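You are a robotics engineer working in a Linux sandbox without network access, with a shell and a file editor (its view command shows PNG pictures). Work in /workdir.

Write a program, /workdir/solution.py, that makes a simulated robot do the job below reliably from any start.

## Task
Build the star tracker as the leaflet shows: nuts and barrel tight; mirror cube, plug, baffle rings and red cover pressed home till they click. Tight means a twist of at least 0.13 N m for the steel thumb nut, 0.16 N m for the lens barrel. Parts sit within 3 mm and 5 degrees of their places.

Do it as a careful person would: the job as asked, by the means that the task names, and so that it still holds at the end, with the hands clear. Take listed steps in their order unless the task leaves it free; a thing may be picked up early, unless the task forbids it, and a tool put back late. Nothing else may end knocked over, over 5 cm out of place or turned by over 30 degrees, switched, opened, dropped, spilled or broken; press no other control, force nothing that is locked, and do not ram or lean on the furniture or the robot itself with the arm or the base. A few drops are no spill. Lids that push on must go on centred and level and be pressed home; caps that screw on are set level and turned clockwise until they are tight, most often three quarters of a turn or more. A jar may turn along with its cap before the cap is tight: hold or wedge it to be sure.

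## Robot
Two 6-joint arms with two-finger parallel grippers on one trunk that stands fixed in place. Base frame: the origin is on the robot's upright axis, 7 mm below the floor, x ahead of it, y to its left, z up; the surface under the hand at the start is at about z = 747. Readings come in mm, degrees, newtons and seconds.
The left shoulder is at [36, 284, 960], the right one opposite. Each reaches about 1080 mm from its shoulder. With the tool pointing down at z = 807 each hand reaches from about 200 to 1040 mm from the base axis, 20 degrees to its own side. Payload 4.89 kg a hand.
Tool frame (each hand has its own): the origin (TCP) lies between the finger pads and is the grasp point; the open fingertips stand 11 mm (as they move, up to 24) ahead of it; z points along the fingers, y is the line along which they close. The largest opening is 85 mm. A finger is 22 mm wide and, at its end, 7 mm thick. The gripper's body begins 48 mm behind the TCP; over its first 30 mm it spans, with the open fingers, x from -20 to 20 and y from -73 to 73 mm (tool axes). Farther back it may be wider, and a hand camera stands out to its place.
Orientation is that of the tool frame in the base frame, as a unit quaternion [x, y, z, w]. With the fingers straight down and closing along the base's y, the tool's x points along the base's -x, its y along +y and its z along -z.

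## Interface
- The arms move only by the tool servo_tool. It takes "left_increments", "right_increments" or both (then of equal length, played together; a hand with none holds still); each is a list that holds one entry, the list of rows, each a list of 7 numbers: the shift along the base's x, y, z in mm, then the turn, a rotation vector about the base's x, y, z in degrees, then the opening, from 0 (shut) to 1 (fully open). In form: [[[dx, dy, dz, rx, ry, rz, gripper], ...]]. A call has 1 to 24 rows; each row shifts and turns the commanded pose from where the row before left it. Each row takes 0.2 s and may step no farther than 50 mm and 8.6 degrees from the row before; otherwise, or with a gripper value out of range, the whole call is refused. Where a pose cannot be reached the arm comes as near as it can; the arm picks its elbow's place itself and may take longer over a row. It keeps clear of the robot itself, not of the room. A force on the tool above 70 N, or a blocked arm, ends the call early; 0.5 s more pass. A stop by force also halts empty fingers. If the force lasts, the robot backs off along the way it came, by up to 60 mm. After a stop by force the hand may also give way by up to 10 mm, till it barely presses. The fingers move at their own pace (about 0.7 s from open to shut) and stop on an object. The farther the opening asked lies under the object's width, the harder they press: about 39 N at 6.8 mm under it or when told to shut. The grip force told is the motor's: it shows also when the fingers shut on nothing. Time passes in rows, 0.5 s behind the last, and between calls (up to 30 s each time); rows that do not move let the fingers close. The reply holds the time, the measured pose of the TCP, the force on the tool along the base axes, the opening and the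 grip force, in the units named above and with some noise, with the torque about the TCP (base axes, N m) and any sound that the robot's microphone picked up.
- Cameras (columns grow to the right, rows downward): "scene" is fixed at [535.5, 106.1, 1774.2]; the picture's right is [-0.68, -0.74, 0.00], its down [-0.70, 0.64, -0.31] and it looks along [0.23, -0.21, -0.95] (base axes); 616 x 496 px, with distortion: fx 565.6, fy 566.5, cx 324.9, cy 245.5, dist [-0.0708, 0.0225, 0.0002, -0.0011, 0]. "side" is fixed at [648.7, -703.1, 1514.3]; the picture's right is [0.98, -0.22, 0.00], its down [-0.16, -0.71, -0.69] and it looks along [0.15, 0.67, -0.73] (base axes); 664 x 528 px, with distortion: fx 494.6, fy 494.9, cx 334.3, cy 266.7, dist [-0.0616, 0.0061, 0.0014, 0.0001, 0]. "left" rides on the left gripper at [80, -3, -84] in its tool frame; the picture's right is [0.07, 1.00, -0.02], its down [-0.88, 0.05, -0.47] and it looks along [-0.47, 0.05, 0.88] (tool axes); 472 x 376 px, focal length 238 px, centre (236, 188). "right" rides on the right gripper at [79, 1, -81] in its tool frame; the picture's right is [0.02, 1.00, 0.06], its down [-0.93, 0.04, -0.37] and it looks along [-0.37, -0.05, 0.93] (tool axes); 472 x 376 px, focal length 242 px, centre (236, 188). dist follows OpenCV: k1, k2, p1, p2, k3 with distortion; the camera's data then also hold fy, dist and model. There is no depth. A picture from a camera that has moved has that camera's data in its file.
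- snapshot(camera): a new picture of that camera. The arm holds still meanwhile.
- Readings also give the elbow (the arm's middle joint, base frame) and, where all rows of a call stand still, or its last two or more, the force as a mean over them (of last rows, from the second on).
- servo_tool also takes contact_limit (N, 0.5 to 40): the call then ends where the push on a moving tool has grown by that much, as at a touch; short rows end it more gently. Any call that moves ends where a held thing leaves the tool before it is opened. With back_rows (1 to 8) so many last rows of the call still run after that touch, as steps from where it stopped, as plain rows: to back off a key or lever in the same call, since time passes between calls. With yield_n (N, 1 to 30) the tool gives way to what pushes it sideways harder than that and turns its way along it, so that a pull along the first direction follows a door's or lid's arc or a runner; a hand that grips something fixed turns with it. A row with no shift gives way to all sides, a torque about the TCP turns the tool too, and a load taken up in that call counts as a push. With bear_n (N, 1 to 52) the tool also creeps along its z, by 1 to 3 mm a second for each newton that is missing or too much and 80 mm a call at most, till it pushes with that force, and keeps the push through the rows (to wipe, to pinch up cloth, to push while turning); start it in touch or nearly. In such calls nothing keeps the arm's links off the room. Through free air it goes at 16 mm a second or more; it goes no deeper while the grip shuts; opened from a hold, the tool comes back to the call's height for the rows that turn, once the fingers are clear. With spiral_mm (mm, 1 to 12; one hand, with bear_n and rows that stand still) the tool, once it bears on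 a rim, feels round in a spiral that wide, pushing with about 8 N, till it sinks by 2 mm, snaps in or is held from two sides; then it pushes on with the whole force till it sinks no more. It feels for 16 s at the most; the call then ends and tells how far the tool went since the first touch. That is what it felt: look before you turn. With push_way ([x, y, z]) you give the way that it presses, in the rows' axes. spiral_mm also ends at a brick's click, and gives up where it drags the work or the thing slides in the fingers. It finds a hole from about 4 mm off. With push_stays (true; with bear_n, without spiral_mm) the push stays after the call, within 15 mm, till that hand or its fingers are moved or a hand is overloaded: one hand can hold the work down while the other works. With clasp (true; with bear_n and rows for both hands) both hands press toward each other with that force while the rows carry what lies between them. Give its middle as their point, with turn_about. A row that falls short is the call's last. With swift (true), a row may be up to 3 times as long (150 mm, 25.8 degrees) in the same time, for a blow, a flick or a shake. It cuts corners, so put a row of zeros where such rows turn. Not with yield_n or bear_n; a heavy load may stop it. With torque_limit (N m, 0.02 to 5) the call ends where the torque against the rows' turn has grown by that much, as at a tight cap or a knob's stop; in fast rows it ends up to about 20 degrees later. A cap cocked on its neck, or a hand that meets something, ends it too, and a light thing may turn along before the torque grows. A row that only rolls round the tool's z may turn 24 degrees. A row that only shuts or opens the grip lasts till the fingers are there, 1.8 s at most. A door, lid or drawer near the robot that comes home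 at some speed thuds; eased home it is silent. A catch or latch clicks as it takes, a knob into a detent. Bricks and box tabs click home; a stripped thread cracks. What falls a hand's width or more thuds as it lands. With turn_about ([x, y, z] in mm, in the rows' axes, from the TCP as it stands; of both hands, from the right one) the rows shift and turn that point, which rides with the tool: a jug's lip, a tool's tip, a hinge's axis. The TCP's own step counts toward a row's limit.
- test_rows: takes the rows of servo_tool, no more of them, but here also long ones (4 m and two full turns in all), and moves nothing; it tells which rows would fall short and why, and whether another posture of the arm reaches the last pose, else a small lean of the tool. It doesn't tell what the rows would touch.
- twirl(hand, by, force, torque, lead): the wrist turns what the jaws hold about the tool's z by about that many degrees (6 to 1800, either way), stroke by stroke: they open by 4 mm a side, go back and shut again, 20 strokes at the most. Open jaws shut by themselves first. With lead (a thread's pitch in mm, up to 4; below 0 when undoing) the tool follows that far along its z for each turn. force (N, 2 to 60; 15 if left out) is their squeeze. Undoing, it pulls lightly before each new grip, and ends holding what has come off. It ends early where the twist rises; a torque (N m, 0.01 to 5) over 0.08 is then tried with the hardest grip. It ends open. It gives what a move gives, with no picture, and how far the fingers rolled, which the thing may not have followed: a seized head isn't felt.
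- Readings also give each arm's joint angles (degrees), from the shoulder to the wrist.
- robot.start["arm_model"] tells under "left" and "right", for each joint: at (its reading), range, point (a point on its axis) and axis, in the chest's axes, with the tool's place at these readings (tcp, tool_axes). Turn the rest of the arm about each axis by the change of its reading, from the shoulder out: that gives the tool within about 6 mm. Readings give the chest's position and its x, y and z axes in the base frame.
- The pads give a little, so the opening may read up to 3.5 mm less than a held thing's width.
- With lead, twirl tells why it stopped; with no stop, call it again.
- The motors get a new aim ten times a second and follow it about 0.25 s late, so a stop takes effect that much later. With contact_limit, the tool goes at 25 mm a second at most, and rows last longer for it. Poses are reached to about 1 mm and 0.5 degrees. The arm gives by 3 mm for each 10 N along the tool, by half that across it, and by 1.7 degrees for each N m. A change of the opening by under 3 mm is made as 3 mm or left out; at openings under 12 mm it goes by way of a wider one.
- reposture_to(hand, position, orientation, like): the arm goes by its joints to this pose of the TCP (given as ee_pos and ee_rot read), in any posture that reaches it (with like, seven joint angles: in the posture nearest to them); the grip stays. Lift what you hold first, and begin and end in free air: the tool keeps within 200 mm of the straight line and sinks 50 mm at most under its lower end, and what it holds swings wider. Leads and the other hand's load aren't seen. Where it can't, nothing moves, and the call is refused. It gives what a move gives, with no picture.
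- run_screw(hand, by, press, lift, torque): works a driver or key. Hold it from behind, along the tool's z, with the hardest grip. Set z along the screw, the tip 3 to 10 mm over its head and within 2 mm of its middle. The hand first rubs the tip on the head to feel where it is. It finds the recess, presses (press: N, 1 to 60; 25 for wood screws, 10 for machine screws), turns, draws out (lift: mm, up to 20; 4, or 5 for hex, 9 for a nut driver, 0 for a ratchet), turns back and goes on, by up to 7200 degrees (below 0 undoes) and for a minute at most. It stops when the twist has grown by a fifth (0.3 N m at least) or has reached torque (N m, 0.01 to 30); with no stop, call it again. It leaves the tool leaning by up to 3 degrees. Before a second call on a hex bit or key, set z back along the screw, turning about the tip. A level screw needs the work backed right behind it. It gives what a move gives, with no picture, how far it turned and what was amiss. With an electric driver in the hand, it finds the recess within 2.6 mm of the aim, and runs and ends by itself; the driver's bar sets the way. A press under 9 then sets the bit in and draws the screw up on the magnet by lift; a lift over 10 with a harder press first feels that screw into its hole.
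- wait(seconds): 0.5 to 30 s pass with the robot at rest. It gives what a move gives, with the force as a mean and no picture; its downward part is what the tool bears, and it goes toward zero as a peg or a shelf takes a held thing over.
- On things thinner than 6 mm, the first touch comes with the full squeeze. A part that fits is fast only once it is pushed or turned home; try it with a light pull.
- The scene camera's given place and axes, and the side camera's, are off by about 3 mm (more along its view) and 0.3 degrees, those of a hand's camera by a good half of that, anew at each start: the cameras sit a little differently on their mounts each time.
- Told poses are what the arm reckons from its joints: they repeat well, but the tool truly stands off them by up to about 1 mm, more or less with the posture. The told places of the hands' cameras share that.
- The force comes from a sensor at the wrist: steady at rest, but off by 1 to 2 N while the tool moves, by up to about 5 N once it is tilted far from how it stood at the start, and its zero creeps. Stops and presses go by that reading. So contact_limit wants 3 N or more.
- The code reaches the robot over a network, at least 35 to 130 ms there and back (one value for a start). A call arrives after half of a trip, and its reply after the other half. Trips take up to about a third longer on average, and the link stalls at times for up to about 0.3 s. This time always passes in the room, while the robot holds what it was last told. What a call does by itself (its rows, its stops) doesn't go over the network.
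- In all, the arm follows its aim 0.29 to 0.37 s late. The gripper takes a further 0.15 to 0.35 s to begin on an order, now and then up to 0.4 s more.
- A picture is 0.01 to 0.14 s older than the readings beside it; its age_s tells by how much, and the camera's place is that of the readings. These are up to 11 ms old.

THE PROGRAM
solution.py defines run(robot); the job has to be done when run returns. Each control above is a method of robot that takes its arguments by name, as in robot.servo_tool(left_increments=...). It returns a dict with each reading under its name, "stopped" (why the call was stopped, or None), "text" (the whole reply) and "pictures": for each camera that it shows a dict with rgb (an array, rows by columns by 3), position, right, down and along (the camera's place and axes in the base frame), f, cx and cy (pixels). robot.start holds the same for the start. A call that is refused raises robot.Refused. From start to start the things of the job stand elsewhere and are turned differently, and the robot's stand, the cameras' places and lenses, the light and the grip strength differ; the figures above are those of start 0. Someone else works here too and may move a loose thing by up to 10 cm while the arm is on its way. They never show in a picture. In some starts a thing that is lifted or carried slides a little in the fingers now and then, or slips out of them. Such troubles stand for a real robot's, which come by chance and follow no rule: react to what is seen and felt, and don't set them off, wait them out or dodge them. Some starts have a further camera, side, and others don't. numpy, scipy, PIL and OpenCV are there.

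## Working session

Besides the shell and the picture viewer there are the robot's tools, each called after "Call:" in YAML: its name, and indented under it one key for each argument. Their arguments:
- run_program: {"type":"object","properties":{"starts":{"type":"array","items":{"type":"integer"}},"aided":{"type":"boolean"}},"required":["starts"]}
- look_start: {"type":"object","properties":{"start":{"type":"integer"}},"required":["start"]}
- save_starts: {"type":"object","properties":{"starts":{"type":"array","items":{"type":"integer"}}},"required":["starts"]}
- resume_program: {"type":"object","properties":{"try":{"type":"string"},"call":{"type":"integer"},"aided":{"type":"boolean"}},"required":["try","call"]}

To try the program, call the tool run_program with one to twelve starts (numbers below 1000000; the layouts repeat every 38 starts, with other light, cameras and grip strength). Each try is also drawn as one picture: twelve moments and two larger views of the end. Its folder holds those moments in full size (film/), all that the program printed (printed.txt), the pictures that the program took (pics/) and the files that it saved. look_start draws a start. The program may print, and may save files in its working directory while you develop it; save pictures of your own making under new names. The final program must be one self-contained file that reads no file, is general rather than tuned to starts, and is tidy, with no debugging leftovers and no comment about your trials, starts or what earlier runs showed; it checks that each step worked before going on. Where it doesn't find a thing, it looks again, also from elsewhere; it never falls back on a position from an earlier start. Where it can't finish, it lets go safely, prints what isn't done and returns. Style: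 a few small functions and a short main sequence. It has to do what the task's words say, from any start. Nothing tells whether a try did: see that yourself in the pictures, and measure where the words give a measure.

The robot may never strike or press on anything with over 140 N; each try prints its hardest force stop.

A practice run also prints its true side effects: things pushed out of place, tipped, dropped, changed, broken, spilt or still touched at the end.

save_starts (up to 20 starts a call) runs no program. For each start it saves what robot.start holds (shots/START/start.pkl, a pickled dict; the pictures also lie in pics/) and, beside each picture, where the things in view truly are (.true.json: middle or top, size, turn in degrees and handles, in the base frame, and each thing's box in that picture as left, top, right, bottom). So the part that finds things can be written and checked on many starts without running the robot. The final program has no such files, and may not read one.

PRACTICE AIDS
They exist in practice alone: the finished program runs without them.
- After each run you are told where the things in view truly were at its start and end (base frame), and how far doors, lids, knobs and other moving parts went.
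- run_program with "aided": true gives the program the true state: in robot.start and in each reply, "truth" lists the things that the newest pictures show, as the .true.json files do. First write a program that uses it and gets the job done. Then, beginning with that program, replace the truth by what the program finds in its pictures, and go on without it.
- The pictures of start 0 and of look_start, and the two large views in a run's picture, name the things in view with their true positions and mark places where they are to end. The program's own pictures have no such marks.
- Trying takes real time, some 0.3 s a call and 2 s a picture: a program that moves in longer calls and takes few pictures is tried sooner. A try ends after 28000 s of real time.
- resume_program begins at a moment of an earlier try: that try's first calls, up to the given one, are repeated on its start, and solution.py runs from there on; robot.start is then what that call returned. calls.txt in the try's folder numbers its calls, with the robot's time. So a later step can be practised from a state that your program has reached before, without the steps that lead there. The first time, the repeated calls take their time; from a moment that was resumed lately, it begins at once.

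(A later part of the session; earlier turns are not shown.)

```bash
        if not clicked(hand):
            hand.press(force, way)
    if not clicked(hand):
        hand.move(hand.pos - 25 * way, step=8)
    backer.move(backer.pos + 10 * way)
    bench.park(but=hand)
    if not clicked(hand):
        raise Trouble("the plug did not click")
    let_go(hand, 50)


PROBE = {part.name: max(s.high for s in part.shape.solids if abs(2 * s.half[1] - part.grips[0].width) < 1) for part in STEPS}


def build_in(bench, part):
    hand = fetch(bench, part)
    hand.heard = ""
    (plug_in if part is PLUG else fit_from_above)(bench, hand, part)
    bench.housing.shape = Shape(360, *bench.housing.shape.solids, *(s.moved(*part.seat) for s in part.shape.solids))


def recover(bench):
    """Empties the hands and lifts them clear."""
    for hand in bench.hands:
        if hand.resting:
            continue
        hand.play([STILL])
        if hand.has_load():
            put_aside(bench, hand)
        else:
            let_go(hand, 30)


def attempt(bench, step, *arguments):
    for _ in range(ATTEMPTS):
        try:
            step(bench, *arguments)
            return True
        except Trouble as trouble:
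            print("Trying again:", trouble)
        try:
            recover(bench)
        except Trouble as trouble:
            print("While letting go:", trouble)
    return False


def run(robot):
    bench, to_do = Bench(robot), list(STEPS)
    if attempt(bench, set_up):
        while to_do and attempt(bench, build_in, to_do[0]):
            to_do.pop(0)
    attempt(bench, Bench.park)
    print("Not done: " + ", ".join(part.name for part in to_do) if to_do else "The star tracker is built.")
E
sed -i 's/^FULL_OPENING = 85.0/FULL_OPENING = 85.0\nROUGH_TABLE, ROUGH_SCALE = 742.0, 0.96  # first guesses only; both are measured\nSURE = 0.45  # the score from which a close view counts as showing a part\nATTEMPTS = 6/' src/a_motion.py
cat > harness.py <<'E'

# ---- practice harness
import pickle, os, time, sys, io, traceback
np.set_printoptions(precision=1,suppress=True,linewidth=170)
class Recorder:
    def __init__(s,robot,n=0,log=True):
        s.r,s.n,s.start,s.Refused,s.clock=robot,n,robot.start,robot.Refused,0
        s.f=open('log.pkl' if log else os.devnull,'wb'); pickle.dump((n,'start',{},robot.start),s.f)
    def __getattr__(s,k):
        def call(**a):
            r=getattr(s.r,k)(**a); s.n+=1; s.clock=r.get('clock',s.clock)
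            pickle.dump((s.n,k,a,r),s.f); s.f.flush()
            if r.get('heard'): say('HEARD',r['heard'])
            return r
        return call
REC=None
def say(*a): print(f'[{REC.n} {REC.clock:.0f}s]' if REC else '',*a)
def short(x):
    if isinstance(x,Part): return x.name
    if isinstance(x,Grasp): return f'{x.hand.name} c{x.cost:.1f} {x.pos} {x.hand.lean_and_yaw(x.pos,x.rot)[[0,1,3]]} o{x.opening-x.width:.0f} {x.ready}'
    if isinstance(x,Body): return f'{x.pos}/{x.yaw:.1f}'
    if isinstance(x,Shape): return next((p.name for p in STEPS if p.shape is x),'H')
    if isinstance(x,Hand): return f'{x.name[0]}{x.pos}w{x.width}'
    if isinstance(x,float): return f'{x:.2f}'
    if isinstance(x,tuple): return ' '.join(map(short,x))
    return str(x) if isinstance(x,(str,int,bool,np.ndarray)) else ''
def trace(owner,name,when=lambda *a,**k:True,extra=lambda *a,**k:''):
    f=owner[name] if isinstance(owner,dict) else getattr(owner,name)
    def g(*a,**k):
        r=f(*a,**k)
        if when(*a,**k): say(name,short(a),k or '','->',short(r),extra(*a,**k))
        return r
    owner.__setitem__(name,g) if isinstance(owner,dict) else setattr(owner,name,g)
_fit=fit
def fit(body,views,*a,**k):
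    p,r=body.pos.copy(),body.rot; s=_fit(body,views,*a,**k); who=sys._getframe(1).f_code.co_name
    if who in FITLOG: say('fit',who,short(body),'d',body.pos-p,(body.rot*r.inv()).as_rotvec(degrees=True),f'sup {s:.2f}',(views[0].trim[:3],body.scale) if who in('calibrate','measure_housing') else '')
    return s
FITLOG=('calibrate','measure_housing','check_load','check_housing')
def traces():
    G=globals()
    for n in ('plan_grasp','seize','stand_out','work_place','set_down','feel_height','line_up'): trace(G,n)
    trace(Bench,'spot',lambda s,sh,v,n,slack:slack>10); trace(Arm,'press'); trace(Arm,'roll',lambda s,a,r,**k:k and (s.reply['stopped'] or r<10),lambda s,*a,**k:(s.reply[s.name+'_ft_torque'][2],s.reply[s.name+'_joint angles'][-1]))
    trace(Bench,'survey',extra=lambda s,m,parts:{p.name:short(s.bodies.get(p.name)) for p in parts})
class Saver(pickle.Pickler):
    def persistent_id(s,o):
        if isinstance(o,Recorder): return ('robot',0)
        if isinstance(o,type) and globals().get(o.__name__) is o: return ('class',o.__name__)
        for i,p in enumerate([HOUSING]+STEPS):
            if o is p: return ('part',i)
            if o is p.shape: return ('shape',i)
class Loader(pickle.Unpickler):
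    def persistent_load(s,k):
        return REC if k[0]=='robot' else globals()[k[1]] if k[0]=='class' else ([HOUSING]+STEPS)[k[1]] if k[0]=='part' else ([HOUSING]+STEPS)[k[1]].shape
_run,_attempt=run,attempt
def attempt(bench,step,*a):
    global RESUME
    key=a[0].name if a else step.__name__
    if RESUME:
        n,at,b=Loader(open(RESUME,'rb')).load()
        if at!=key: return True
        bench.__dict__.update(b.__dict__); REC.n=n; RESUME=None
    if key==UNTIL: raise SystemExit
    say('=====',key,time.strftime('%H:%M:%S'),f'cpu {time.process_time():.0f}')
    if LIVE: Saver(open(f'state{REC.n}.pkl','wb')).dump((REC.n,key,bench))
    return _attempt(bench,step,*a)
def run(robot):
    global REC
    REC=Recorder(robot,log=LIVE); traces(); out=sys.stdout
    if LIVE: sys.stdout=open('out.txt','w',buffering=1)
    try: _run(REC)
    except SystemExit: pass
    finally:
        sys.stdout=out
        if LIVE: print(''.join(l[:150] for l in open('out.txt') if not l.startswith('['))[-900:])
LIVE=True; UNTIL=None; RESUME=None
E
cat > mk.sh <<'E'
#!/bin/bash
# usage: mk.sh [final | "python lines such as RESUME='/workdir/runs/x/state9.pkl'; UNTIL='plug'"]
cd /workdir
cat src/*.py > solution.py
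if [ "$1" != final ]; then cat harness.py >> solution.py; echo "$1" >> solution.py; fi
python3 -m py_compile solution.py
E
cat > t7.py <<'E'
"""offline: survey + work place + grasp plans on saved starts"""
import sys,json,glob
exec(''.join(open(f).read() for f in sorted(glob.glob('src/*.py')))+open('harness.py').read())
from cam import load,montage
ims=[]
for s in eval(sys.argv[1]):
    class Rb: start=pickle.load(open(f'shots/{s}/start.pkl','rb'))
    T=json.load(open(f'shots/{s}/pics/000_scene.true.json'))['things']; h=T[0]
    b=Bench(Rb); b.scale=h['size'][0]/170; b.table=h['foot_top_z'][0]; t0=time.time()
    v=View(load(f'shots/{s}/pics/000_scene.png'),b.scene_trim); b.map=TableMap(v,b.table+8); b.survey(b.map,[HOUSING])
    b.scene_trim[:3]+=v.told_axes@(np.r_[h['centre'][:2],b.table]-b.housing.pos); b.housing.pos[:2]=h['centre'][:2]
    b.map=TableMap(v,b.table+8); b.trays=b.map.trays(b.housing); b.survey(b.map,STEPS); t1=time.time(); out=[]
    for p in [HOUSING]+STEPS:
        tt=[t for t in T if t['name']=={'red cover':'baffle cover'}.get(p.name,p.name) or p in NUTS and 'nut' in t['name']]
        if p.name not in b.bodies: out.append('MISSING '+p.name); continue
        e=min([np.linalg.norm(b.bodies[p.name].pos[:2]-t['centre'][:2]) for t in tt],default=0)
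        if e>7: out.append(f'WRONG {p.name} {e:.0f}')
    H=b.bodies.pop('housing'); W=work_place(b); b.bodies['housing']=H; t2=time.time()
    im=np.clip(v.sample(v.project(b.map.grid)),0,255).astype(np.uint8)
    for B in [W,*b.trays,*b.bodies.values()]:
        for q in B.at(B.shape.solids[0].plan.rim(3)[0]): cv2.circle(im,tuple(((q-b.map.grid[0,0])[1::-1]/1.8).astype(int)),1,(255,0,255),-1)
    for p in [HOUSING]+STEPS:
        if p.name not in b.bodies: continue
        try:
            g=plan_grasp(b,p)
            if g.cost>7: out.append(f'{p.name}: {g.hand.name[0]} c{g.cost:.0f} lean{np.linalg.norm(g.hand.lean_and_yaw(g.pos,g.rot)[:3]):.0f} w{g.width:.0f}')
        except Trouble as e: out.append(str(e))
        b.bodies.pop(p.name,0); b.bodies['housing']=W
    print(s,short(W),f'{t1-t0:.0f}/{t2-t1:.0f}/{time.time()-t2:.0f}s',' | '.join(out),flush=True)
    ims.append(im[::-1,::-1][100:-30,160:-100])
montage(ims,5,'v/a.png',.4)
E
./mk.sh; python3 t7.py "[0,5,18]"
```

```text
0 [742.8  -3.6 747. ]/180.0 16/1/0s WRONG smallest baffle ring 75 | WRONG small baffle ring 134 | WRONG large baffle ring 75 | WRONG largest baffle ring 117
5 [753.6  -3.6 738. ]/180.0 17/1/0s the plug is out of reach | small baffle ring: r c16 lean12 w48Traceback (most recent call last):
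  File "/workdir/t7.py", line 18, in <module>
    H=b.bodies.pop('housing'); W=work_place(b); b.bodies['housing']=H; t2=time.time()
                                 ~~~~~~~~~~^^^
  File "<string>", line 931, in work_place
Trouble: no place for the housing that both hands reach
```

```bash
cd /workdir && ls && wc -l src/*.py && cat src/a_motion.py src/b_models.py
```

```text
__pycache__
calls.py
cam.py
crop.py
dims.py
exp.py
exp0.py
exp_full.py
harness.py
logs.py
meas.py
mk.sh
pics
runs
shots
solution.py
src
start0
t1.py
t2.py
t3.py
t4.py
t5.py
t6.py
t7.py
v
  142 src/a_motion.py
  227 src/b_models.py
  249 src/c_vision.py
  154 src/d_bench.py
  237 src/e_handling.py
  180 src/f_fitting.py
 1189 total
"""Builds the star tracker with two arms, guided by the hand cameras and by touch."""
from collections import namedtuple
from itertools import product

import cv2
import numpy as np
from scipy import ndimage
from scipy.spatial.transform import Rotation as Rot

UP = np.array([0.0, 0.0, 1.0])
DOWN = Rot.from_quat([0, 1, 0, 0])
STILL = [0.0] * 6
FULL_OPENING = 85.0
ROUGH_TABLE, ROUGH_SCALE = 742.0, 0.96  # first guesses only; both are measured
SURE = 0.45  # the score from which a close view counts as showing a part
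ATTEMPTS = 6
GIVE = 0.45  # mm by which the commanded pose runs ahead of the tool for each newton of a press


class Trouble(Exception):
    """A step did not work."""


def wrap(angle, period=360.0):
    return (angle + period / 2) % period - period / 2


def turn(yaw):
    return Rot.from_euler("z", yaw, degrees=True)


def heading(yaw):
    return np.array([np.cos(np.radians(yaw)), np.sin(np.radians(yaw)), 0.0])


def tool(yaw, pitch=0.0):
    """Fingers down and camera behind the heading `yaw`; pitch swings the fingers forward."""
    return turn(yaw) * Rot.from_euler("y", -pitch, degrees=True) * DOWN


def tip_lead(opening):
    """How far the fingertips stand ahead of the TCP."""
    return float(np.interp(opening, [0, 17, 34, 51, 68, 85], [23.8, 24.1, 23.0, 20.9, 16.7, 11.0]))


class Arm:
    """One arm, moved by absolute poses."""

    def __init__(self, robot, name):
        self.robot, self.name, self.reply = robot, name, robot.start
        model = robot.start["arm_model"][name]
        joints = np.array(model["point"] + [model["tcp"]])
        self.shoulder = joints[0] + robot.start["chest position"]
        across = np.array(model["axis"][1])
        self.side_step = (joints[5] - joints[0]) @ across
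        self.wrist, self.hand = np.abs(np.array(model["axis"][5:]) @ (joints[7] - joints[5]))
        links = np.diff(joints[2:5], axis=0)
        self.length = np.linalg.norm(links - np.outer(links @ across, across), axis=1).sum()
        self.opening, self.strain, self.heard = FULL_OPENING, np.zeros(3), ""

    pos = property(lambda self: np.array(self.reply[self.name + "_ee_pos"]))
    rot = property(lambda self: Rot.from_quat(self.reply[self.name + "_ee_rot"]))
    force = property(lambda self: np.array(self.reply[self.name + "_ft_force"]))
    width = property(lambda self: self.reply[self.name + "_grip_width"])

    def posture(self, pos, rot):
        """The arm's spare reach (mm), its bearing and the wrist's roll (degrees) at a pose."""
        x, _, z = rot.as_matrix().T
        wrist = pos - self.hand * z - self.shoulder
        bearing = np.degrees(np.arctan2(wrist[1], wrist[0])
                             - np.arcsin(self.side_step / np.hypot(*wrist[:2])))
        ahead = np.cross(z, heading(bearing + 90))
        ahead /= np.linalg.norm(ahead)
        end = wrist - self.wrist * ahead
        roll = np.degrees(np.arctan2(np.cross(ahead, x) @ z, -ahead @ x))
        return self.length - np.hypot(end @ heading(bearing), end[2]), bearing, roll

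    def reaches(self, pos, rot, spare=8.0):
        room, _, roll = self.posture(np.asarray(pos, float), rot)
        return room >= spare and abs(roll) < 168

    def lean_and_yaw(self, pos, rot):
        """Splits an orientation into a lean and a yaw within the wrist's range."""
        lean = Rot.align_vectors([rot.apply(UP)], [-UP])[0]
        yaw = (lean.inv() * rot * DOWN.inv()).as_rotvec(degrees=True)[2]
        bearing = self.posture(pos, rot)[1]
        return np.r_[lean.as_rotvec(degrees=True), bearing + wrap(yaw - bearing)]

    def poses_between(self, start, end, step, swing=8.0):
        """Evenly spaced poses that follow `start` and lead to `end`."""
        first, last = (np.r_[pos, self.lean_and_yaw(pos, rot)] for pos, rot in (start, end))
        change = last - first
        count = int(max(np.linalg.norm(change[:3]) / step, (np.linalg.norm(change[3:6]) + abs(change[6])) / swing))
        return [(way[:3], Rot.from_rotvec(way[3:6], degrees=True) * tool(way[6]))
                for way in np.linspace(first, last, count + 2)[1:]]

    def rows_through(self, goals, step):
        poses = [(self.pos, self.rot)]
        for goal in goals:
            poses += self.poses_between(poses[-1], goal, step, 8.3)
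        return [[*(pos - start), *(rot * before.inv()).as_rotvec(degrees=True)]
                for (start, before), (pos, rot) in zip(poses, poses[1:])]

    def play(self, rows, **options):
        """Plays rows at the present opening; gives the reason if they were stopped."""
        if np.any(rows) and self.strain.any():
            rows, self.strain = [[*-self.strain, 0, 0, 0]] + rows, np.zeros(3)
        rows = [[float(v) for v in row] + [min(1.0, self.opening / FULL_OPENING)] for row in rows]
        for i in range(0, len(rows), 24):
            try:
                self.reply = self.robot.servo_tool(**{self.name + "_increments": [rows[i:i + 24]]}, **options)
            except self.robot.Refused as refusal:
                raise Trouble(f"a move was refused: {refusal}") from None
            self.heard += str(self.reply.get("heard", ""))
            if self.reply["stopped"] or "out of reach" in self.reply["text"]:
                break
        return self.reply["stopped"]

    def follow(self, goals, step=40.0):
        stopped = self.play(self.rows_through(goals, step))
        if stopped or np.linalg.norm(self.pos - goals[-1][0]) > 15:
            raise Trouble(f"the {self.name} arm fell short: {stopped or 'out of reach'}")

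    def move(self, pos, rot=None, step=40.0):
        self.follow([(pos, self.rot if rot is None else rot)], step)

    def touch(self, shift, limit=4.0, step=3.0):
        """Goes gently until the tool meets something; tells whether it did."""
        return bool(self.play(self.rows_through([(self.pos + shift, self.rot)], step), contact_limit=limit))

    def press(self, force, way=-UP, **options):
        relaxed = self.play([STILL] * 5, bear_n=force, push_way=[float(v) for v in way], **options)
        self.strain = (0 if relaxed else GIVE * force) * way

    def roll(self, angle, rate, **options):
        """Turns the upright tool anticlockwise, at most `rate` degrees a row."""
        count = int(abs(angle) / rate) + 1
        return self.play([[0, 0, 0, 0, 0, angle / count]] * count, **options)

    def jaws(self, opening):
        self.opening = float(opening)
        self.play([STILL])


# ---------------------------------------------------------------- shapes of the parts

class Solid:
    """An upright cylinder (size: diameter) or box (size: two sides); with no height, an outline."""

    def __init__(self, size, low, high=None, at=(0, 0), colour=None, foot=False):
        self.round = np.isscalar(size)
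        self.half = np.broadcast_to(size, 2) / 2
        self.low, self.high = low, low if high is None else high
        self.at, self.colour, self.foot, self.plan = np.array([*at, 0.0]), colour, foot, self
        self.radius = np.hypot(*at) + self.half[0] if self.round else np.linalg.norm(np.abs(at) + self.half)
        sides = np.array([heading(a) for a in np.arange(0, 360, 15 if self.round else 90)])
        extent = self.half[0] * 0.99 if self.round else np.abs(sides[:, :2]) @ self.half
        self.faces = np.vstack([sides, UP, -UP])
        self.limits = np.r_[sides @ self.at + extent, self.high, -self.low] - 0.1

    def moved(self, x, y, z):
        size = 2 * self.half[0] if self.round else 2 * self.half
        return Solid(size, self.low + z, self.high + z, self.at[:2] + [x, y],
                     self.colour if self.colour == "gold" else None, self.foot)

    def rim(self, gap):
        """Points round the outline at height zero, and the outline's direction at each."""
        if self.round:
            a = np.linspace(0, 2 * np.pi, max(10, int(2 * np.pi * self.half[0] / gap)), endpoint=False)
            out = np.c_[np.cos(a), np.sin(a), 0 * a]
            return self.at + out * self.half[0], np.cross(UP, out)
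        points, ways = [], []
        corners = self.corners()
        for a, b in zip(corners, np.roll(corners, -1, axis=0)):
            length = np.linalg.norm(b - a)
            points += list(np.linspace(a, b, max(4, int(length / gap)))[1:-1])
            ways += [(b - a) / length] * (len(points) - len(ways))
        return np.array(points), np.array(ways)

    def gap_to(self, points):
        """The level distance from the outline, below zero inside it."""
        off = np.abs(points - self.at)[..., :2]
        return np.linalg.norm(off, axis=-1) - self.half[0] if self.round else (off - self.half).max(axis=-1)

    def corners(self):
        return self.at + np.array([[1, 1, 0], [-1, 1, 0], [-1, -1, 0], [1, -1, 0]]) * [*self.half, 0]

    def edges(self, eye, gap):
        points, ways = self.rim(gap)
        found = [(points + self.high * UP, ways)] + self.foot * [(points + self.low * UP, ways)]
        posts = self.corners()
        if self.round:
            to_eye = (eye - self.at)[:2]
            spread = np.arccos(min(1.0, self.half[0] / np.hypot(*to_eye)))
            posts = [self.at + self.half[0] * heading(np.degrees(np.arctan2(*to_eye[::-1]) + side * spread))
                     for side in (-1, 1) if spread > 0.5]
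        levels = np.arange(self.high - gap, self.low + gap / 2, -gap)
        found += [(post + np.outer(levels, UP), np.tile(UP, (len(levels), 1))) for post in posts]
        return np.vstack([p for p, _ in found]), np.vstack([w for _, w in found])

    def hides(self, points, eye):
        if self.high == self.low:
            return np.zeros(len(points), bool)
        rate = (eye - points) @ self.faces.T + 1e-9
        reach = (self.limits - points @ self.faces.T) / rate
        return np.where(rate < 0, reach, 0).max(axis=1) < np.where(rate > 0, reach, 1).min(axis=1)


class Bulk(Solid):
    """A solid that takes up room but shows no edges."""

    def edges(self, eye, gap):
        return np.zeros((0, 3)), np.zeros((0, 3))


class Rim(Solid):
    """A thin wall round an open inside."""

    def gap_to(self, points):
        return np.abs(super().gap_to(points) + 2) - 2


class Lying(Solid):
    """A solid whose axis lies along x, `lift` above the ground."""

    def __init__(self, size, low, high, lift, colour=None):
        super().__init__(size, low, high, (lift, 0), foot=True)
        self.plan = Solid((high - low, 2 * self.half[1]), lift, at=((low + high) / 2, 0), colour=colour)

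    def moved(self, x, y, z):
        """The room that it takes up there, turned to lie along y."""
        lift, radius = self.at[0] + z, self.half[0]
        return Bulk(2 * self.plan.half[::-1], lift - radius, lift + radius, (x, y + self.plan.at[0]))

    def edges(self, eye, gap):
        return tuple(a[:, ::-1] for a in super().edges(eye[::-1], gap))

    def hides(self, points, eye):
        return super().hides(points[:, ::-1], eye[::-1])


class Shape:
    """A part at its nominal size; it looks the same after a turn of `period` (0: any turn)."""

    def __init__(self, period, *solids):
        self.period, self.solids = period, solids
        self.faces = [solid.plan for solid in solids if solid.plan.colour]
        self.radius = max(solid.plan.radius for solid in solids)
        self.tops = np.array([s.high if s.plan is s else s.plan.high + s.half[0] for s in solids])

    def edges(self, eye, gap):
        found = [solid.edges(eye, gap) for solid in self.solids]
        points, ways = np.vstack([p for p, _ in found]), np.vstack([w for _, w in found])
        seen = ~self.hides(points, eye)
        return points[seen], ways[seen]

    def hides(self, points, eye):
        return np.any([solid.hides(points, eye) for solid in self.solids], axis=0)


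class Body:
    """A shape at a place."""

    def __init__(self, shape, pos, rot, scale=1.0):
        self.shape, self.pos, self.rot, self.scale = shape, np.array(pos, float), rot, scale

    def at(self, local):
        return self.pos + self.scale * self.rot.apply(local)

    def local(self, points):
        return self.rot.inv().apply(points - self.pos) / self.scale

    def hides(self, points, eye):
        return self.shape.hides(self.local(points), self.local(eye))

    def gaps(self, points):
        """For each solid and point: how far the point lies beside it, and how far above it."""
        local = self.local(points)
        beside = np.array([solid.plan.gap_to(local) for solid in self.shape.solids])
        return self.scale * beside, self.scale * (local[:, 2] - self.shape.tops[:, None])

    def carried(self, pos, rot):
        """This body, given in a frame, as seen from where that frame has the pose."""
        return Body(self.shape, pos + rot.apply(self.pos), rot * self.rot, self.scale)

    def relative_to(self, pos, rot):
        return self.carried(-rot.inv().apply(pos), rot.inv())

    @property
    def yaw(self):
        x = self.rot.apply([1, 0, 0])
        return float(np.degrees(np.arctan2(x[1], x[0])))


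def gripper_shape(opening):
    """The fingers and their links in the tool's frame, a little oversize."""
    tip, solids = tip_lead(opening), [Solid((76, 80), -120, -58), Solid((42, 150), -120, -46)]
    for side in (-1, 1):
        solids += [Solid((25, 11), tip - 40, tip + 2, (0, side * (opening / 2 + 4))),
                   Solid((25, 16), tip - 40, tip - 12, (0, side * (opening / 2 + 8))),
                   Solid((42, 34), -60, tip - 36, (0, side * (opening / 2 + 13)))]
    return Shape(180, *solids)


def gripper_points(opening, closed_to=None):
    """Points on the underside of the fingers, links, body and camera, in the tool's frame."""
    half, tip = opening / 2, tip_lead(closed_to or opening)
    rings = [(11, (closed_to or opening) / 2 + 1, tip), (11, half + 7, tip), (11, half + 12, tip - 14),
             (20, half + 28, tip - 36), (20, 64 + half / 5, -36), (38, 20, -58)]
    points = [(x * i, y * j, z) for x, y, z in rings for i in (-1, -0.5, 0, 0.5, 1) for j in (-1, 1)]
    return np.array(points + [(x, y, -66) for x in (60, 85, 110) for y in (-25, 0, 25)], float)


def cell_shape(colour):
    return Shape(0, Solid(36.1, 6.3, 16.1, colour=colour, foot=True), Solid(30.3, 16))


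def ring_shape(diameter):
    return Shape(0, Solid(diameter + 0.3, 7.8, 22.1, colour="steel", foot=True), Solid(diameter - 6, 22, colour="any"))


def tray_shape(sides):
    return Shape(180, Rim(sides, TRAY_RIM))


# ---------------------------------------------------------------- the parts, in the leaflet's order

# The fingers close across `width`, their tips `tip` above the part's underside; the grip repeats every `period`.
Grip = namedtuple("Grip", "width tip period yaw x", defaults=(0, 0, 0))
# `seat` and `yaw` are in the housing's frame. A part enters its seat `entry` away from it,
# and stands `proud` of it until it is clicked in or screwed down to `twist`.
Part = namedtuple("Part", "name shape grips seat entry proud clicks twist yaw", defaults=(None, 0, 0, False, 0, 0))

TRAY_FLOOR, TRAY_RIM = 4.3, 12.5
HOUSING = Part("housing", Shape(
    360, Solid((169.2, 99.3), 0, 7.9, colour="any"), Solid((95.5, 55.8), 8, 40.2, colour="gold"),
    Solid((32, 23.4), 8, 30, (-63.8, 0), "gold"), Solid((45.4, 37.4), 40), Solid((8, 8), 30, 37.7, (-68, 0)),
    Bulk(5, 40, 66, (-38, 0)), Bulk(5, 40, 66, (38, 0))),
    [Grip(56, 18, 180)])
BOARD = Part("detector board", Shape(
    180, Solid((44.3, 36.3), 0, 1.6, colour="green"), Solid((18.3, 18.3), 2, 14, colour="steel", foot=True),
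    Solid((11.5, 11.5), 14.1, colour="any")),
    [Grip(18, 6.5, 90)], (0, 0, 35.2), 5)
MOUNT = Part("lens mount", Shape(
    180, Solid((96.2, 52.3), 0, 11.9, colour="gold"), Solid(35.8, 12, 20, colour="any"), Solid(29.2, 20),
    Solid(5.2, 11.9, at=(38, 0)), Solid(5.2, 11.9, at=(-38, 0))),
    [Grip(52, 2.5, 180), Grip(35.5, 13.5)], (0, 0, 40.2), 26)
NUT_SHAPE = Shape(0, Solid(17.4, 8, 19, colour="steel"), Solid(5, 19, colour="any"))
NUTS = [Part(name + " thumb nut", NUT_SHAPE, [Grip(18, 11)], (x, 0, 52.2), 14, 6, twist=0.13)
        for name, x in (("far", -38), ("near", 38))]
PLUG = Part("plug", Shape(
    360, Lying(16.4, -13, 8, 8, "gold"), Lying((16, 16), 3.5, 8, 8), Lying(14, 8, 16.5, 8, "any"),
    Lying(4.2, 16.5, 23, 8, "any")),
    [Grip(16, 2.5, 360, 0, -2), Grip(16, 2.5, 360, 180, -2), Grip(37, 2.5, 180, 90, 5)],
    (24.4, -44.5, 16), 8, clicks=True, yaw=90)
CUBE = Part("mirror cube", Shape(90, Solid((18.4, 18.4), 0.5, 18.1, colour="mirror", foot=True)),
            [Grip(18, 9.5, 90)], (-68, 0, 30), 8, 1.5, clicks=True)
CELLS = [Part(colour + " lens cell", cell_shape(colour), [Grip(36, 7.5)], (0, 0, 54.6 + 11 * i), 6)
         for i, colour in enumerate(("purple", "green", "blue", "red"))]
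BARREL = Part("lens barrel", Shape(0, Solid(44.7, 0, 62.1, colour="black", foot=True), Solid(37.5, 62, colour="any")),
              [Grip(45, 42)], (0, 0, 52.6), 51, 4, twist=0.16)
RINGS = [Part(size + " baffle ring", ring_shape(45 + 4 * i), [Grip(45 + 4 * i, 9.5)], (0, 0, 108.6 + 16 * i), 6, 1.5, True)
         for i, size in enumerate(("smallest", "small", "large", "largest"))]
COVER = Part("red cover", Shape(0, Solid(57, 6.3, 15, colour="red", foot=True)),
             [Grip(57, 7.5)], (0, 0, 172.8), 6, 1.5, clicks=True)

STEPS = [BOARD, MOUNT, *NUTS, PLUG, CUBE, *CELLS, BARREL, *RINGS, COVER]
# Parts that may be taken for each other; those easiest to recognise come first.
FAMILIES = [[HOUSING], [MOUNT], [COVER], RINGS, [BOARD], CELLS, [BARREL], [PLUG], NUTS, [CUBE]]
```

```bash
cd /workdir && cat src/c_vision.py src/d_bench.py
```

```text
# ---------------------------------------------------------------- seeing

class View:
    """A picture, its camera, and the bodies that stand in its way."""

    def __init__(self, picture, trim=None, screens=()):
        self.picture, self.screens = picture, list(screens)
        self.trim = np.zeros(6) if trim is None else trim
        self.told_axes = np.array([picture[k] for k in ("right", "down", "along")], float)
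        self.image = cv2.GaussianBlur(np.asarray(picture["rgb"], np.float32), (0, 0), 0.6)

    axes = property(lambda self: Rot.from_rotvec(-self.trim[3:]).as_matrix() @ self.told_axes)
    eye = property(lambda self: self.picture["position"] + self.trim[:3] @ self.told_axes)

    def project(self, points):
        cam = self.picture
        q = (points - self.eye) @ self.axes.T
        x, y = (q[..., i] / np.maximum(q[..., 2], 1.0) for i in (0, 1))
        if cam.get("dist") is not None:
            k1, k2, p1, p2, k3 = cam["dist"]
            r = np.minimum(x * x + y * y, 1.5)
            gain = 1 + r * (k1 + r * (k2 + r * k3))
            x, y = (x * gain + 2 * p1 * x * y + p2 * (r + 2 * x * x),
                    y * gain + 2 * p2 * x * y + p1 * (r + 2 * y * y))
        return np.stack([cam["f"] * x + cam["cx"], cam.get("fy", cam["f"]) * y + cam["cy"]], axis=-1) - 0.5

    def sample(self, pixels, image=None):
        pixels = pixels.astype(np.float32)
        return cv2.remap(self.image if image is None else image, pixels[..., 0], pixels[..., 1],
                         cv2.INTER_CUBIC, borderMode=cv2.BORDER_REPLICATE)

    def frames(self, pixels, margin=4):
        return np.all((pixels > margin) & (pixels < np.array(self.image.shape[1::-1]) - margin), axis=-1)

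    def sees(self, points):
        seen = self.frames(self.project(points))
        for body in self.screens:
            seen &= ~body.hides(points, self.eye)
        return seen


def match_edges(body, view, span, gap=1.5):
    """For the body's visible edge points: place, pixels moved per mm, miss in pixels, contrast."""
    points, ways = body.shape.edges(body.local(view.eye), gap)
    points, ways = body.at(points), body.rot.apply(ways)
    seen = view.sees(points)
    points, ways = points[seen], ways[seen]
    if not len(points):
        return points, points, np.zeros(0), np.zeros(0)
    pixels = view.project(points)
    slope = np.stack([view.project(points + 0.1 * e) - pixels for e in np.eye(3)], axis=-1) / 0.1
    along = np.einsum("nij,nj->ni", slope, ways)
    along /= np.linalg.norm(along, axis=1, keepdims=True) + 1e-9
    normal = along[:, ::-1] * [1, -1]
    steps = np.arange(-span - 1.0, span + 1.01, 0.5)
    line = pixels[:, None] + steps[:, None] * normal[:, None]
    colours = np.mean([view.sample(line + k * along[:, None]) for k in (-1.2, 0, 1.2)], axis=0)
    contrast = np.linalg.norm(colours[:, 2:] - colours[:, :-2], axis=-1)
    before, here, after = contrast[:, :-2], contrast[:, 1:-1], contrast[:, 2:]
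    merit = np.where((here >= before) & (here >= after), here, 0) * np.exp(-(steps[2:-2] / span) ** 2)
    best = np.arange(len(points)), merit.argmax(axis=1)
    shift = 0.25 * (after - before)[best] / np.maximum((2 * here - before - after)[best], 1e-6)
    miss = steps[2:-2][best[1]] + np.clip(shift, -0.25, 0.25)
    return points, np.einsum("ni,nij->nj", normal, slope), miss, np.where(merit[best] > 0, here[best], 0)


def edge_weight(miss, contrast, span):
    return contrast ** 2 / (contrast ** 2 + 12.0 ** 2) / (1 + (miss / (0.25 * span)) ** 2)


def fit(body, views, shift=(3, 3, 0), tilt=(0, 0, 5), axes=np.eye(3), scale=0.0, trim=(0,) * 6,
        spans=(4, 3, 2, 2, 1.5, 1.5)):
    """Moves the body onto its edges in the views; gives the share of its edges that are there.

    shift (mm) and tilt (degrees) along the rows of `axes`, scale, and the camera's trim
    (in the same axes as the trim itself) say how uncertain each value is.
    """
    doubt = np.r_[shift, np.radians(tilt), scale, trim]
    total = np.zeros(13)
    for span in spans:
        rows, misses, contrasts = [], [], []
        for view in views:
            points, pull, miss, contrast = match_edges(body, view, span)
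            arm = points - body.pos
            rows.append(np.c_[pull @ axes.T, np.cross(arm, pull) @ axes.T, (arm * pull).sum(axis=1) / body.scale,
                              -pull @ view.axes.T, -np.cross(points - view.eye, pull) @ view.axes.T])
            misses.append(miss)
            contrasts.append(contrast)
        rows, miss, contrast = np.vstack(rows) * doubt, np.concatenate(misses), np.concatenate(contrasts)
        if len(miss) < 8:
            return 0.0
        weighted = rows.T * edge_weight(miss, contrast, span)
        step = np.linalg.solve(weighted @ rows + np.eye(13), weighted @ miss - total)
        total += step
        step *= doubt
        body.pos = body.pos + step[:3] @ axes
        body.rot = Rot.from_rotvec(step[3:6] @ axes) * body.rot
        body.scale += step[6]
        views[0].trim += step[7:]
    return float(np.mean((np.abs(miss) < 0.8) & (contrast > 6)))


HUES = {"red": (0, 25, 0.45), "gold": (44, 22, 0.25), "green": (138, 40, 0.25), "blue": (221, 20, 0.55),
        "purple": (268, 24, 0.35)}


def ramp(value, low, high):
    return np.clip((value - low) / (high - low), 0, 1)


def likeness(image, colour):
    """For each pixel, how well it passes for the colour (0 to 1)."""
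    hue, saturation, value = cv2.split(cv2.cvtColor(np.clip(image, 1, 255) / 255, cv2.COLOR_RGB2HSV))
    saturation *= value / (value + 0.03)
    if colour in HUES:
        middle, spread, vivid = HUES[colour]
        return np.exp(-(wrap(hue - middle) / spread) ** 4) * ramp(saturation, 0.6 * vivid, 1.2 * vivid)
    shade = {"steel": ramp(value, 0.2, 0.6), "black": ramp(value, 0.6, 0.15)}.get(colour, 1.0)
    return ramp(saturation, 0.5, 0.25) * shade


def edge_field(image):
    """Edge directions, as cosine and sine of the doubled angle; they fade where contrast is low."""
    dx, dy = (cv2.Sobel(image, cv2.CV_32F, *order, scale=1 / 8) for order in ((0, 1), (1, 0)))
    xx, yy, xy = (dx * dx).sum(axis=2), (dy * dy).sum(axis=2), (dx * dy).sum(axis=2)
    return (yy - xx) / (xx + yy + 30), -2 * xy / (xx + yy + 30)


def level_grid(centre, half, cell, z):
    steps = np.arange(-int(half / cell), int(half / cell) + 1) * cell
    return np.stack(np.meshgrid(centre[0] + steps, centre[1] + steps, [z], indexing="ij"), axis=-1)[:, :, 0]


def correlate(field, kernel):
    return cv2.filter2D(field.astype(np.float32), -1, kernel.astype(np.float32), borderType=cv2.BORDER_CONSTANT)


def peaks(field, apart, count):
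    found = np.argwhere((field == ndimage.maximum_filter(field, int(apart))) & (field > 0.03))
    return [tuple(p) for p in found[np.argsort(-field[tuple(found.T)])[:count]]]


def face_kernels(face, covers, pose, cell):
    """Templates of a top face seen from above: two for its outline, one for its colour."""
    grid = level_grid((0, 0), pose.scale * face.radius + 6, cell, 0)
    points, ways = face.rim(cell / 2)
    spots = tuple((np.round(pose.at(points)[:, :2] / cell).astype(int) + len(grid) // 2).T)
    x, y, _ = pose.rot.apply(ways).T
    kernels = np.zeros((3, *grid.shape[:2]))
    np.add.at(kernels[0], spots, (x * x - y * y) / len(x))
    np.add.at(kernels[1], spots, 2 * x * y / len(x))
    local = pose.local(grid.reshape(-1, 3)).reshape(grid.shape)
    gap = face.gap_to(local)
    inside = np.all([gap < 0] + [other.gap_to(local) > 0 for other in covers], axis=0)
    around = (gap > 2) & (gap < 6)
    kernels[2] = inside / max(1, inside.sum()) - (face.colour != "mirror") * 0.6 * around / around.sum()
    return kernels


def score_maps(shape, view, grid, scale, cell, blend=False):
    """Yields each yaw with the shape's score all over the grid; blended, one score for all yaws."""
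    faces, layers = shape.faces, []
    for face in faces:
        pixels = view.project(grid + scale * face.high * UP)
        image = view.sample(pixels)
        layers.append(np.array([*edge_field(image), likeness(image, face.colour)]) * view.frames(pixels, 1))
    yaws = np.arange(0, shape.period or 1, max(4.0, np.degrees(1.5 * cell / shape.radius)))
    templates = [[face_kernels(face, faces[i + 1:], Body(shape, np.zeros(3), turn(yaw), scale), cell)
                  for i, face in enumerate(faces)] for yaw in yaws[::1 + blend]]
    if blend:
        templates = [[np.mean(kernels, axis=0) for kernels in zip(*templates)]]
    for yaw, template in zip(yaws, templates):
        terms = []
        for face, layer, kernels in zip(faces, layers, template):
            terms.append(correlate(layer[0], kernels[0]) + correlate(layer[1], kernels[1]) + 0.2 * blend)
            if face.colour != "any":
                terms.append(correlate(layer[2], kernels[2]))
        yield yaw, np.prod(np.clip(terms, 0.02, 1), axis=0) ** (1 / len(terms))


def search(shape, view, centres, slack, floor, scale, cell, count=1):
    """The likeliest places, within `slack` of the centres, of a shape standing on `floor`: (score, body)."""
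    half = shape.radius + slack + 6
    grid = np.vstack([level_grid(centre, half, cell, floor) for centre in centres])
    best, best_yaw = 0, 0
    for yaw, score in score_maps(shape, view, grid, scale, cell):
        best, best_yaw = np.maximum(best, score), np.where(score > best, yaw, best_yaw)
    best = best * np.tile(np.abs(level_grid((0, 0), half, cell, 0)).max(axis=-1) <= slack, (len(centres), 1))
    return [(float(best[p]), Body(shape, grid[p], turn(best_yaw[p]), scale)) for p in peaks(best, 24 / cell, count)]


def large_patches(mask, share):
    """The patches of a mask that have at least this share of the largest one's area."""
    labels, _ = ndimage.label(mask)
    areas = np.bincount(labels.ravel())
    areas[0] = 0
    return (areas >= max(1, share * areas.max()))[labels]


def hull_of(mask):
    filled = np.zeros(mask.shape, np.uint8)
    if mask.any():
        cv2.fillConvexPoly(filled, cv2.convexHull(np.argwhere(mask)[:, ::-1]), 1)
    return filled > 0


class TableMap:
    """The table from above, as a fixed camera shows it."""
    CELL = 1.8

    def __init__(self, view, height):
        self.view, self.grid = view, level_grid((840, 0), 900, self.CELL, height)[260:-260]
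        pixels = view.project(self.grid)
        image = np.clip(view.sample(pixels), 0, 255) * view.frames(pixels, 1)[..., None]
        red, green, blue = cv2.split(np.log(cv2.GaussianBlur(image, (0, 0), 1.0) + 1))
        tint = np.dstack([red - green, 1.6 * (blue - green)])
        mat = np.median(tint[(red < green - 0.2) & (blue < green + 0.15)], axis=0)
        alike = (np.linalg.norm(tint - mat, axis=-1) < 0.45 * np.linalg.norm(mat)) & (tint[..., 1] < mat[1] + 0.3)
        self.bare = large_patches(ndimage.binary_opening(alike, iterations=2), 0.05)
        self.top = hull_of(self.bare)
        pale = self.top & ~self.bare & (np.abs(blue - red) < 0.5) & (red > np.median(green[self.bare]) - 0.2)
        self.leaflet = hull_of(large_patches(ndimage.binary_opening(ndimage.binary_closing(pale, iterations=3),
                                                                    iterations=8), 1.0))
        self.to_edge, self.to_leaflet = self.distance_to(~self.top), self.distance_to(self.leaflet)

    def distance_to(self, mask):
        return cv2.distanceTransform((~mask).astype(np.uint8), cv2.DIST_L2, 5) * self.CELL

    def read(self, field, points):
        index = np.round((np.asarray(points)[..., :2] - self.grid[0, 0, :2]) / self.CELL).astype(int)
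        return field[tuple(np.moveaxis(np.clip(index, 0, np.array(field.shape) - 1), -1, 0))]

    def trays(self, housing):
        beside = housing.gaps(self.grid.reshape(-1, 3))[0].min(axis=0).reshape(self.bare.shape)
        covered = self.top & ~self.bare & ~self.leaflet & (beside > 10)
        labels, count = ndimage.label(ndimage.binary_opening(ndimage.binary_fill_holes(covered), iterations=10))
        boxes = [cv2.minAreaRect(self.grid[labels == i + 1][:, :2].astype(np.float32)) for i in range(count)]
        return [Body(tray_shape(np.array(sides) - 1), [*middle, housing.pos[2]], turn(yaw))
                for middle, sides, yaw in boxes if min(sides) > 140]

    def find(self, shape, floor, scale, count=6):
        """The likeliest places of a shape on the table: (score, body)."""
        grid = self.grid * [1, 1, 0] + floor * UP
        _, rough = next(score_maps(shape, self.view, grid, scale, self.CELL, blend=True))
        spots = peaks(rough * (self.distance_to(self.top) < 15) * ~self.leaflet, 24 / self.CELL, count if shape.radius > 40 else 3 * count)
        return search(shape, self.view, [grid[p] for p in spots], 6 + shape.radius / 6, floor, scale,
                      1.2 + shape.radius / 80, count) if spots else []


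# ---------------------------------------------------------------- the hands and the bench

class Hand(Arm):
    """An arm with its camera and what it holds."""

    def __init__(self, robot, name):
        super().__init__(robot, name)
        self.rest = np.array([450, np.sign(self.shoulder[1]) * 550, 1000.0])
        self.trim = np.zeros(6)
        self.part = self.load = self.squeezed = None

    held = property(lambda self: self.load.carried(self.pos, self.rot))
    resting = property(lambda self: np.linalg.norm(self.pos - self.rest) < 30)

    def view(self):
        picture = self.robot.snapshot(camera=self.name)["pictures"][self.name]
        return View(picture, self.trim, [Body(gripper_shape(self.width), self.pos, self.rot)])

    def points(self):
        """The undersides of the gripper and its load, in the tool's frame."""
        if self.part is None:
            return np.vstack([gripper_points(self.width), gripper_points(self.opening)])
        outline = np.vstack([solid.plan.rim(10)[0] for solid in self.load.shape.solids])
        return np.vstack([gripper_points(self.width), self.load.at(outline)])

    def pose_for(self, pos, rot):
        """The tool's pose that gives the load this pose."""
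        rot = rot * self.load.rot.inv()
        return pos - rot.apply(self.load.pos), rot

    def has_load(self):
        return self.part is not None and abs(self.width - self.squeezed) < 3


def level_distance(a, b):
    return np.linalg.norm((a - b)[..., :2], axis=-1)


def overlap(a, b):
    """Whether two bodies claim the same room."""
    return max(-one.gaps(other.at(other.shape.solids[0].plan.rim(4)[0] * share))[0].min()
               for one, other in ((a, b), (b, a)) for share in (0.3, 1)) > 5


class Bench:
    """What is known of the table and of the things on it."""

    def __init__(self, robot):
        self.robot, self.hands = robot, [Hand(robot, "left"), Hand(robot, "right")]
        self.table, self.scale, self.scene_trim = ROUGH_TABLE, ROUGH_SCALE, np.zeros(6)
        self.map, self.trays, self.bodies = None, [], {}
        self.decoys, self.snags = [], []

    housing = property(lambda self: self.bodies[HOUSING.name])

    def floor(self, pos):
        inside = any(Solid.gap_to(tray.shape.solids[0], tray.local(pos)) < 0 for tray in self.trays)
        return self.table + TRAY_FLOOR * inside

    def obstacles(self, near, but=None):
        return self.trays + [body for name, body in self.bodies.items()
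                             if name != but and level_distance(body.pos, near) < body.shape.radius + 170]

    def clearance(self, points, but=None):
        """The least distance from the points to anything on the table."""
        lean = 0.5 * np.maximum(0, points[:, 2] - self.table)
        gaps = [np.maximum(beside, 3 * above).min()
                for beside, above in (body.gaps(points) for body in self.obstacles(points[0], but))]
        return min(gaps + [(self.map.read(self.map.to_leaflet, points) + lean).min() - 5])

    def headroom(self, points):
        """How far the points may sink before they are level with something near them."""
        heights = [above[beside < 16] for beside, above in (body.gaps(points) for body in self.obstacles(points[0]))]
        return np.concatenate(heights + [points[:, 2] - self.table - TRAY_FLOOR]).min()

    def travel(self, hand, pos, rot):
        """Moves a hand to a pose, just above whatever stands on the way."""
        way = [(hand.pos, hand.rot)] + hand.poses_between((hand.pos, hand.rot), (pos, rot), 30)
        points, margin = hand.points(), 25 if hand.part is None else 12
        need = ndimage.maximum_filter1d([p[2] + margin - self.headroom(p + r.apply(points)) for p, r in way], 3)
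        slope = 20.0 * np.arange(len(way))
        level = np.max([np.minimum(np.maximum.accumulate(need), np.maximum.accumulate(need[::-1])[::-1]),
                        hand.pos[2] - slope, pos[2] - slope[::-1]], axis=0)
        way = [(np.r_[p[:2], z], r) for (p, r), z in zip(way, level)]
        hand.follow(way[:1] + way + way[-1:] + [(pos, rot)])

    def park(self, but=None):
        for hand in self.hands:
            if hand is not but and not hand.resting:
                self.travel(hand, hand.rest, tool(0))

    def photograph(self, camera="scene"):
        self.park()
        picture = self.robot.snapshot(camera=camera)["pictures"][camera]
        return TableMap(View(picture, self.scene_trim if camera == "scene" else None), self.table + 8)

    def allot(self, offers, least):
        """Gives each part its best place, of (score, part, body), that nothing else takes up."""
        for score, part, body in sorted(offers, key=lambda offer: -offer[0]):
            decoy = any(name == part.name and level_distance(pos, body.pos) < 10 for name, pos in self.decoys)
            if score > least and part.name not in self.bodies and not decoy \
                    and not any(overlap(body, other) for other in self.bodies.values()):
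                self.bodies[part.name] = body

    def survey(self, table_map, parts):
        """Finds the parts on a map of the table."""
        for family in FAMILIES:
            wanted = [part for part in family if part in parts and part.name not in self.bodies]
            self.allot([(score, part, body) for part in wanted for score, body in
                        table_map.find(part.shape, self.table + TRAY_FLOOR * (part is not HOUSING), self.scale, 12)], 0.2)
            for part in wanted:
                if part.name in self.bodies:
                    self.bodies[part.name].pos[2] = self.floor(self.bodies[part.name].pos)

    def spot(self, shape, view, near, slack):
        """Looks for a shape in a close view: (score, body)."""
        offers = [(np.sqrt(score * fit(body, [view])), body)
                  for score, body in search(shape, view, [near], slack, near[2], self.scale, 0.6 + shape.radius / 100, 2)]
        return max(offers, key=lambda offer: offer[0], default=(0.0, None))

    def inspect(self, view, part):
        """Measures a part and what lies round it from close by."""
        near = self.bodies[part.name].pos
        for tray in self.trays:
            if level_distance(tray.pos, near) < 250:
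                fit(tray, [view], (4, 4, 0), (0, 0, 1), spans=(10, 7, 4, 3))
        for name, body in list(self.bodies.items()):
            if name not in (part.name, HOUSING.name) and level_distance(body.pos, near) < body.shape.radius + 55:
                score, found = self.spot(body.shape, view, body.pos, 10)
                if score > SURE:
                    self.bodies[name] = found
        family = [other for family in FAMILIES if part in family for other in family
                  if other is part or other.name in self.bodies and other.shape is not part.shape]
        (score, found), best = max(((self.spot(other.shape, view, near, 15), other) for other in family),
                                   key=lambda offer: offer[0][0])
        if score < SURE:
            del self.bodies[part.name]
            self.decoys.append((part.name, near))
            raise Trouble(f"the {part.name} is not where it seemed to be")
        other = self.bodies[best.name]
        self.bodies[part.name] = Body(part.shape, other.pos, other.rot, self.scale)
        self.bodies[best.name] = found
        if best is not part:
            raise Trouble(f"the {best.name} was taken for the {part.name}")

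    def find(self, part):
        """Looks for a part whose place is not known: from above, then with the hands' cameras."""
        if part.name not in self.bodies:
            self.survey(self.photograph(), [part])
        if part.name not in self.bodies:
            self.decoys.clear()
            raise Trouble(f"the {part.name} cannot be seen")
```

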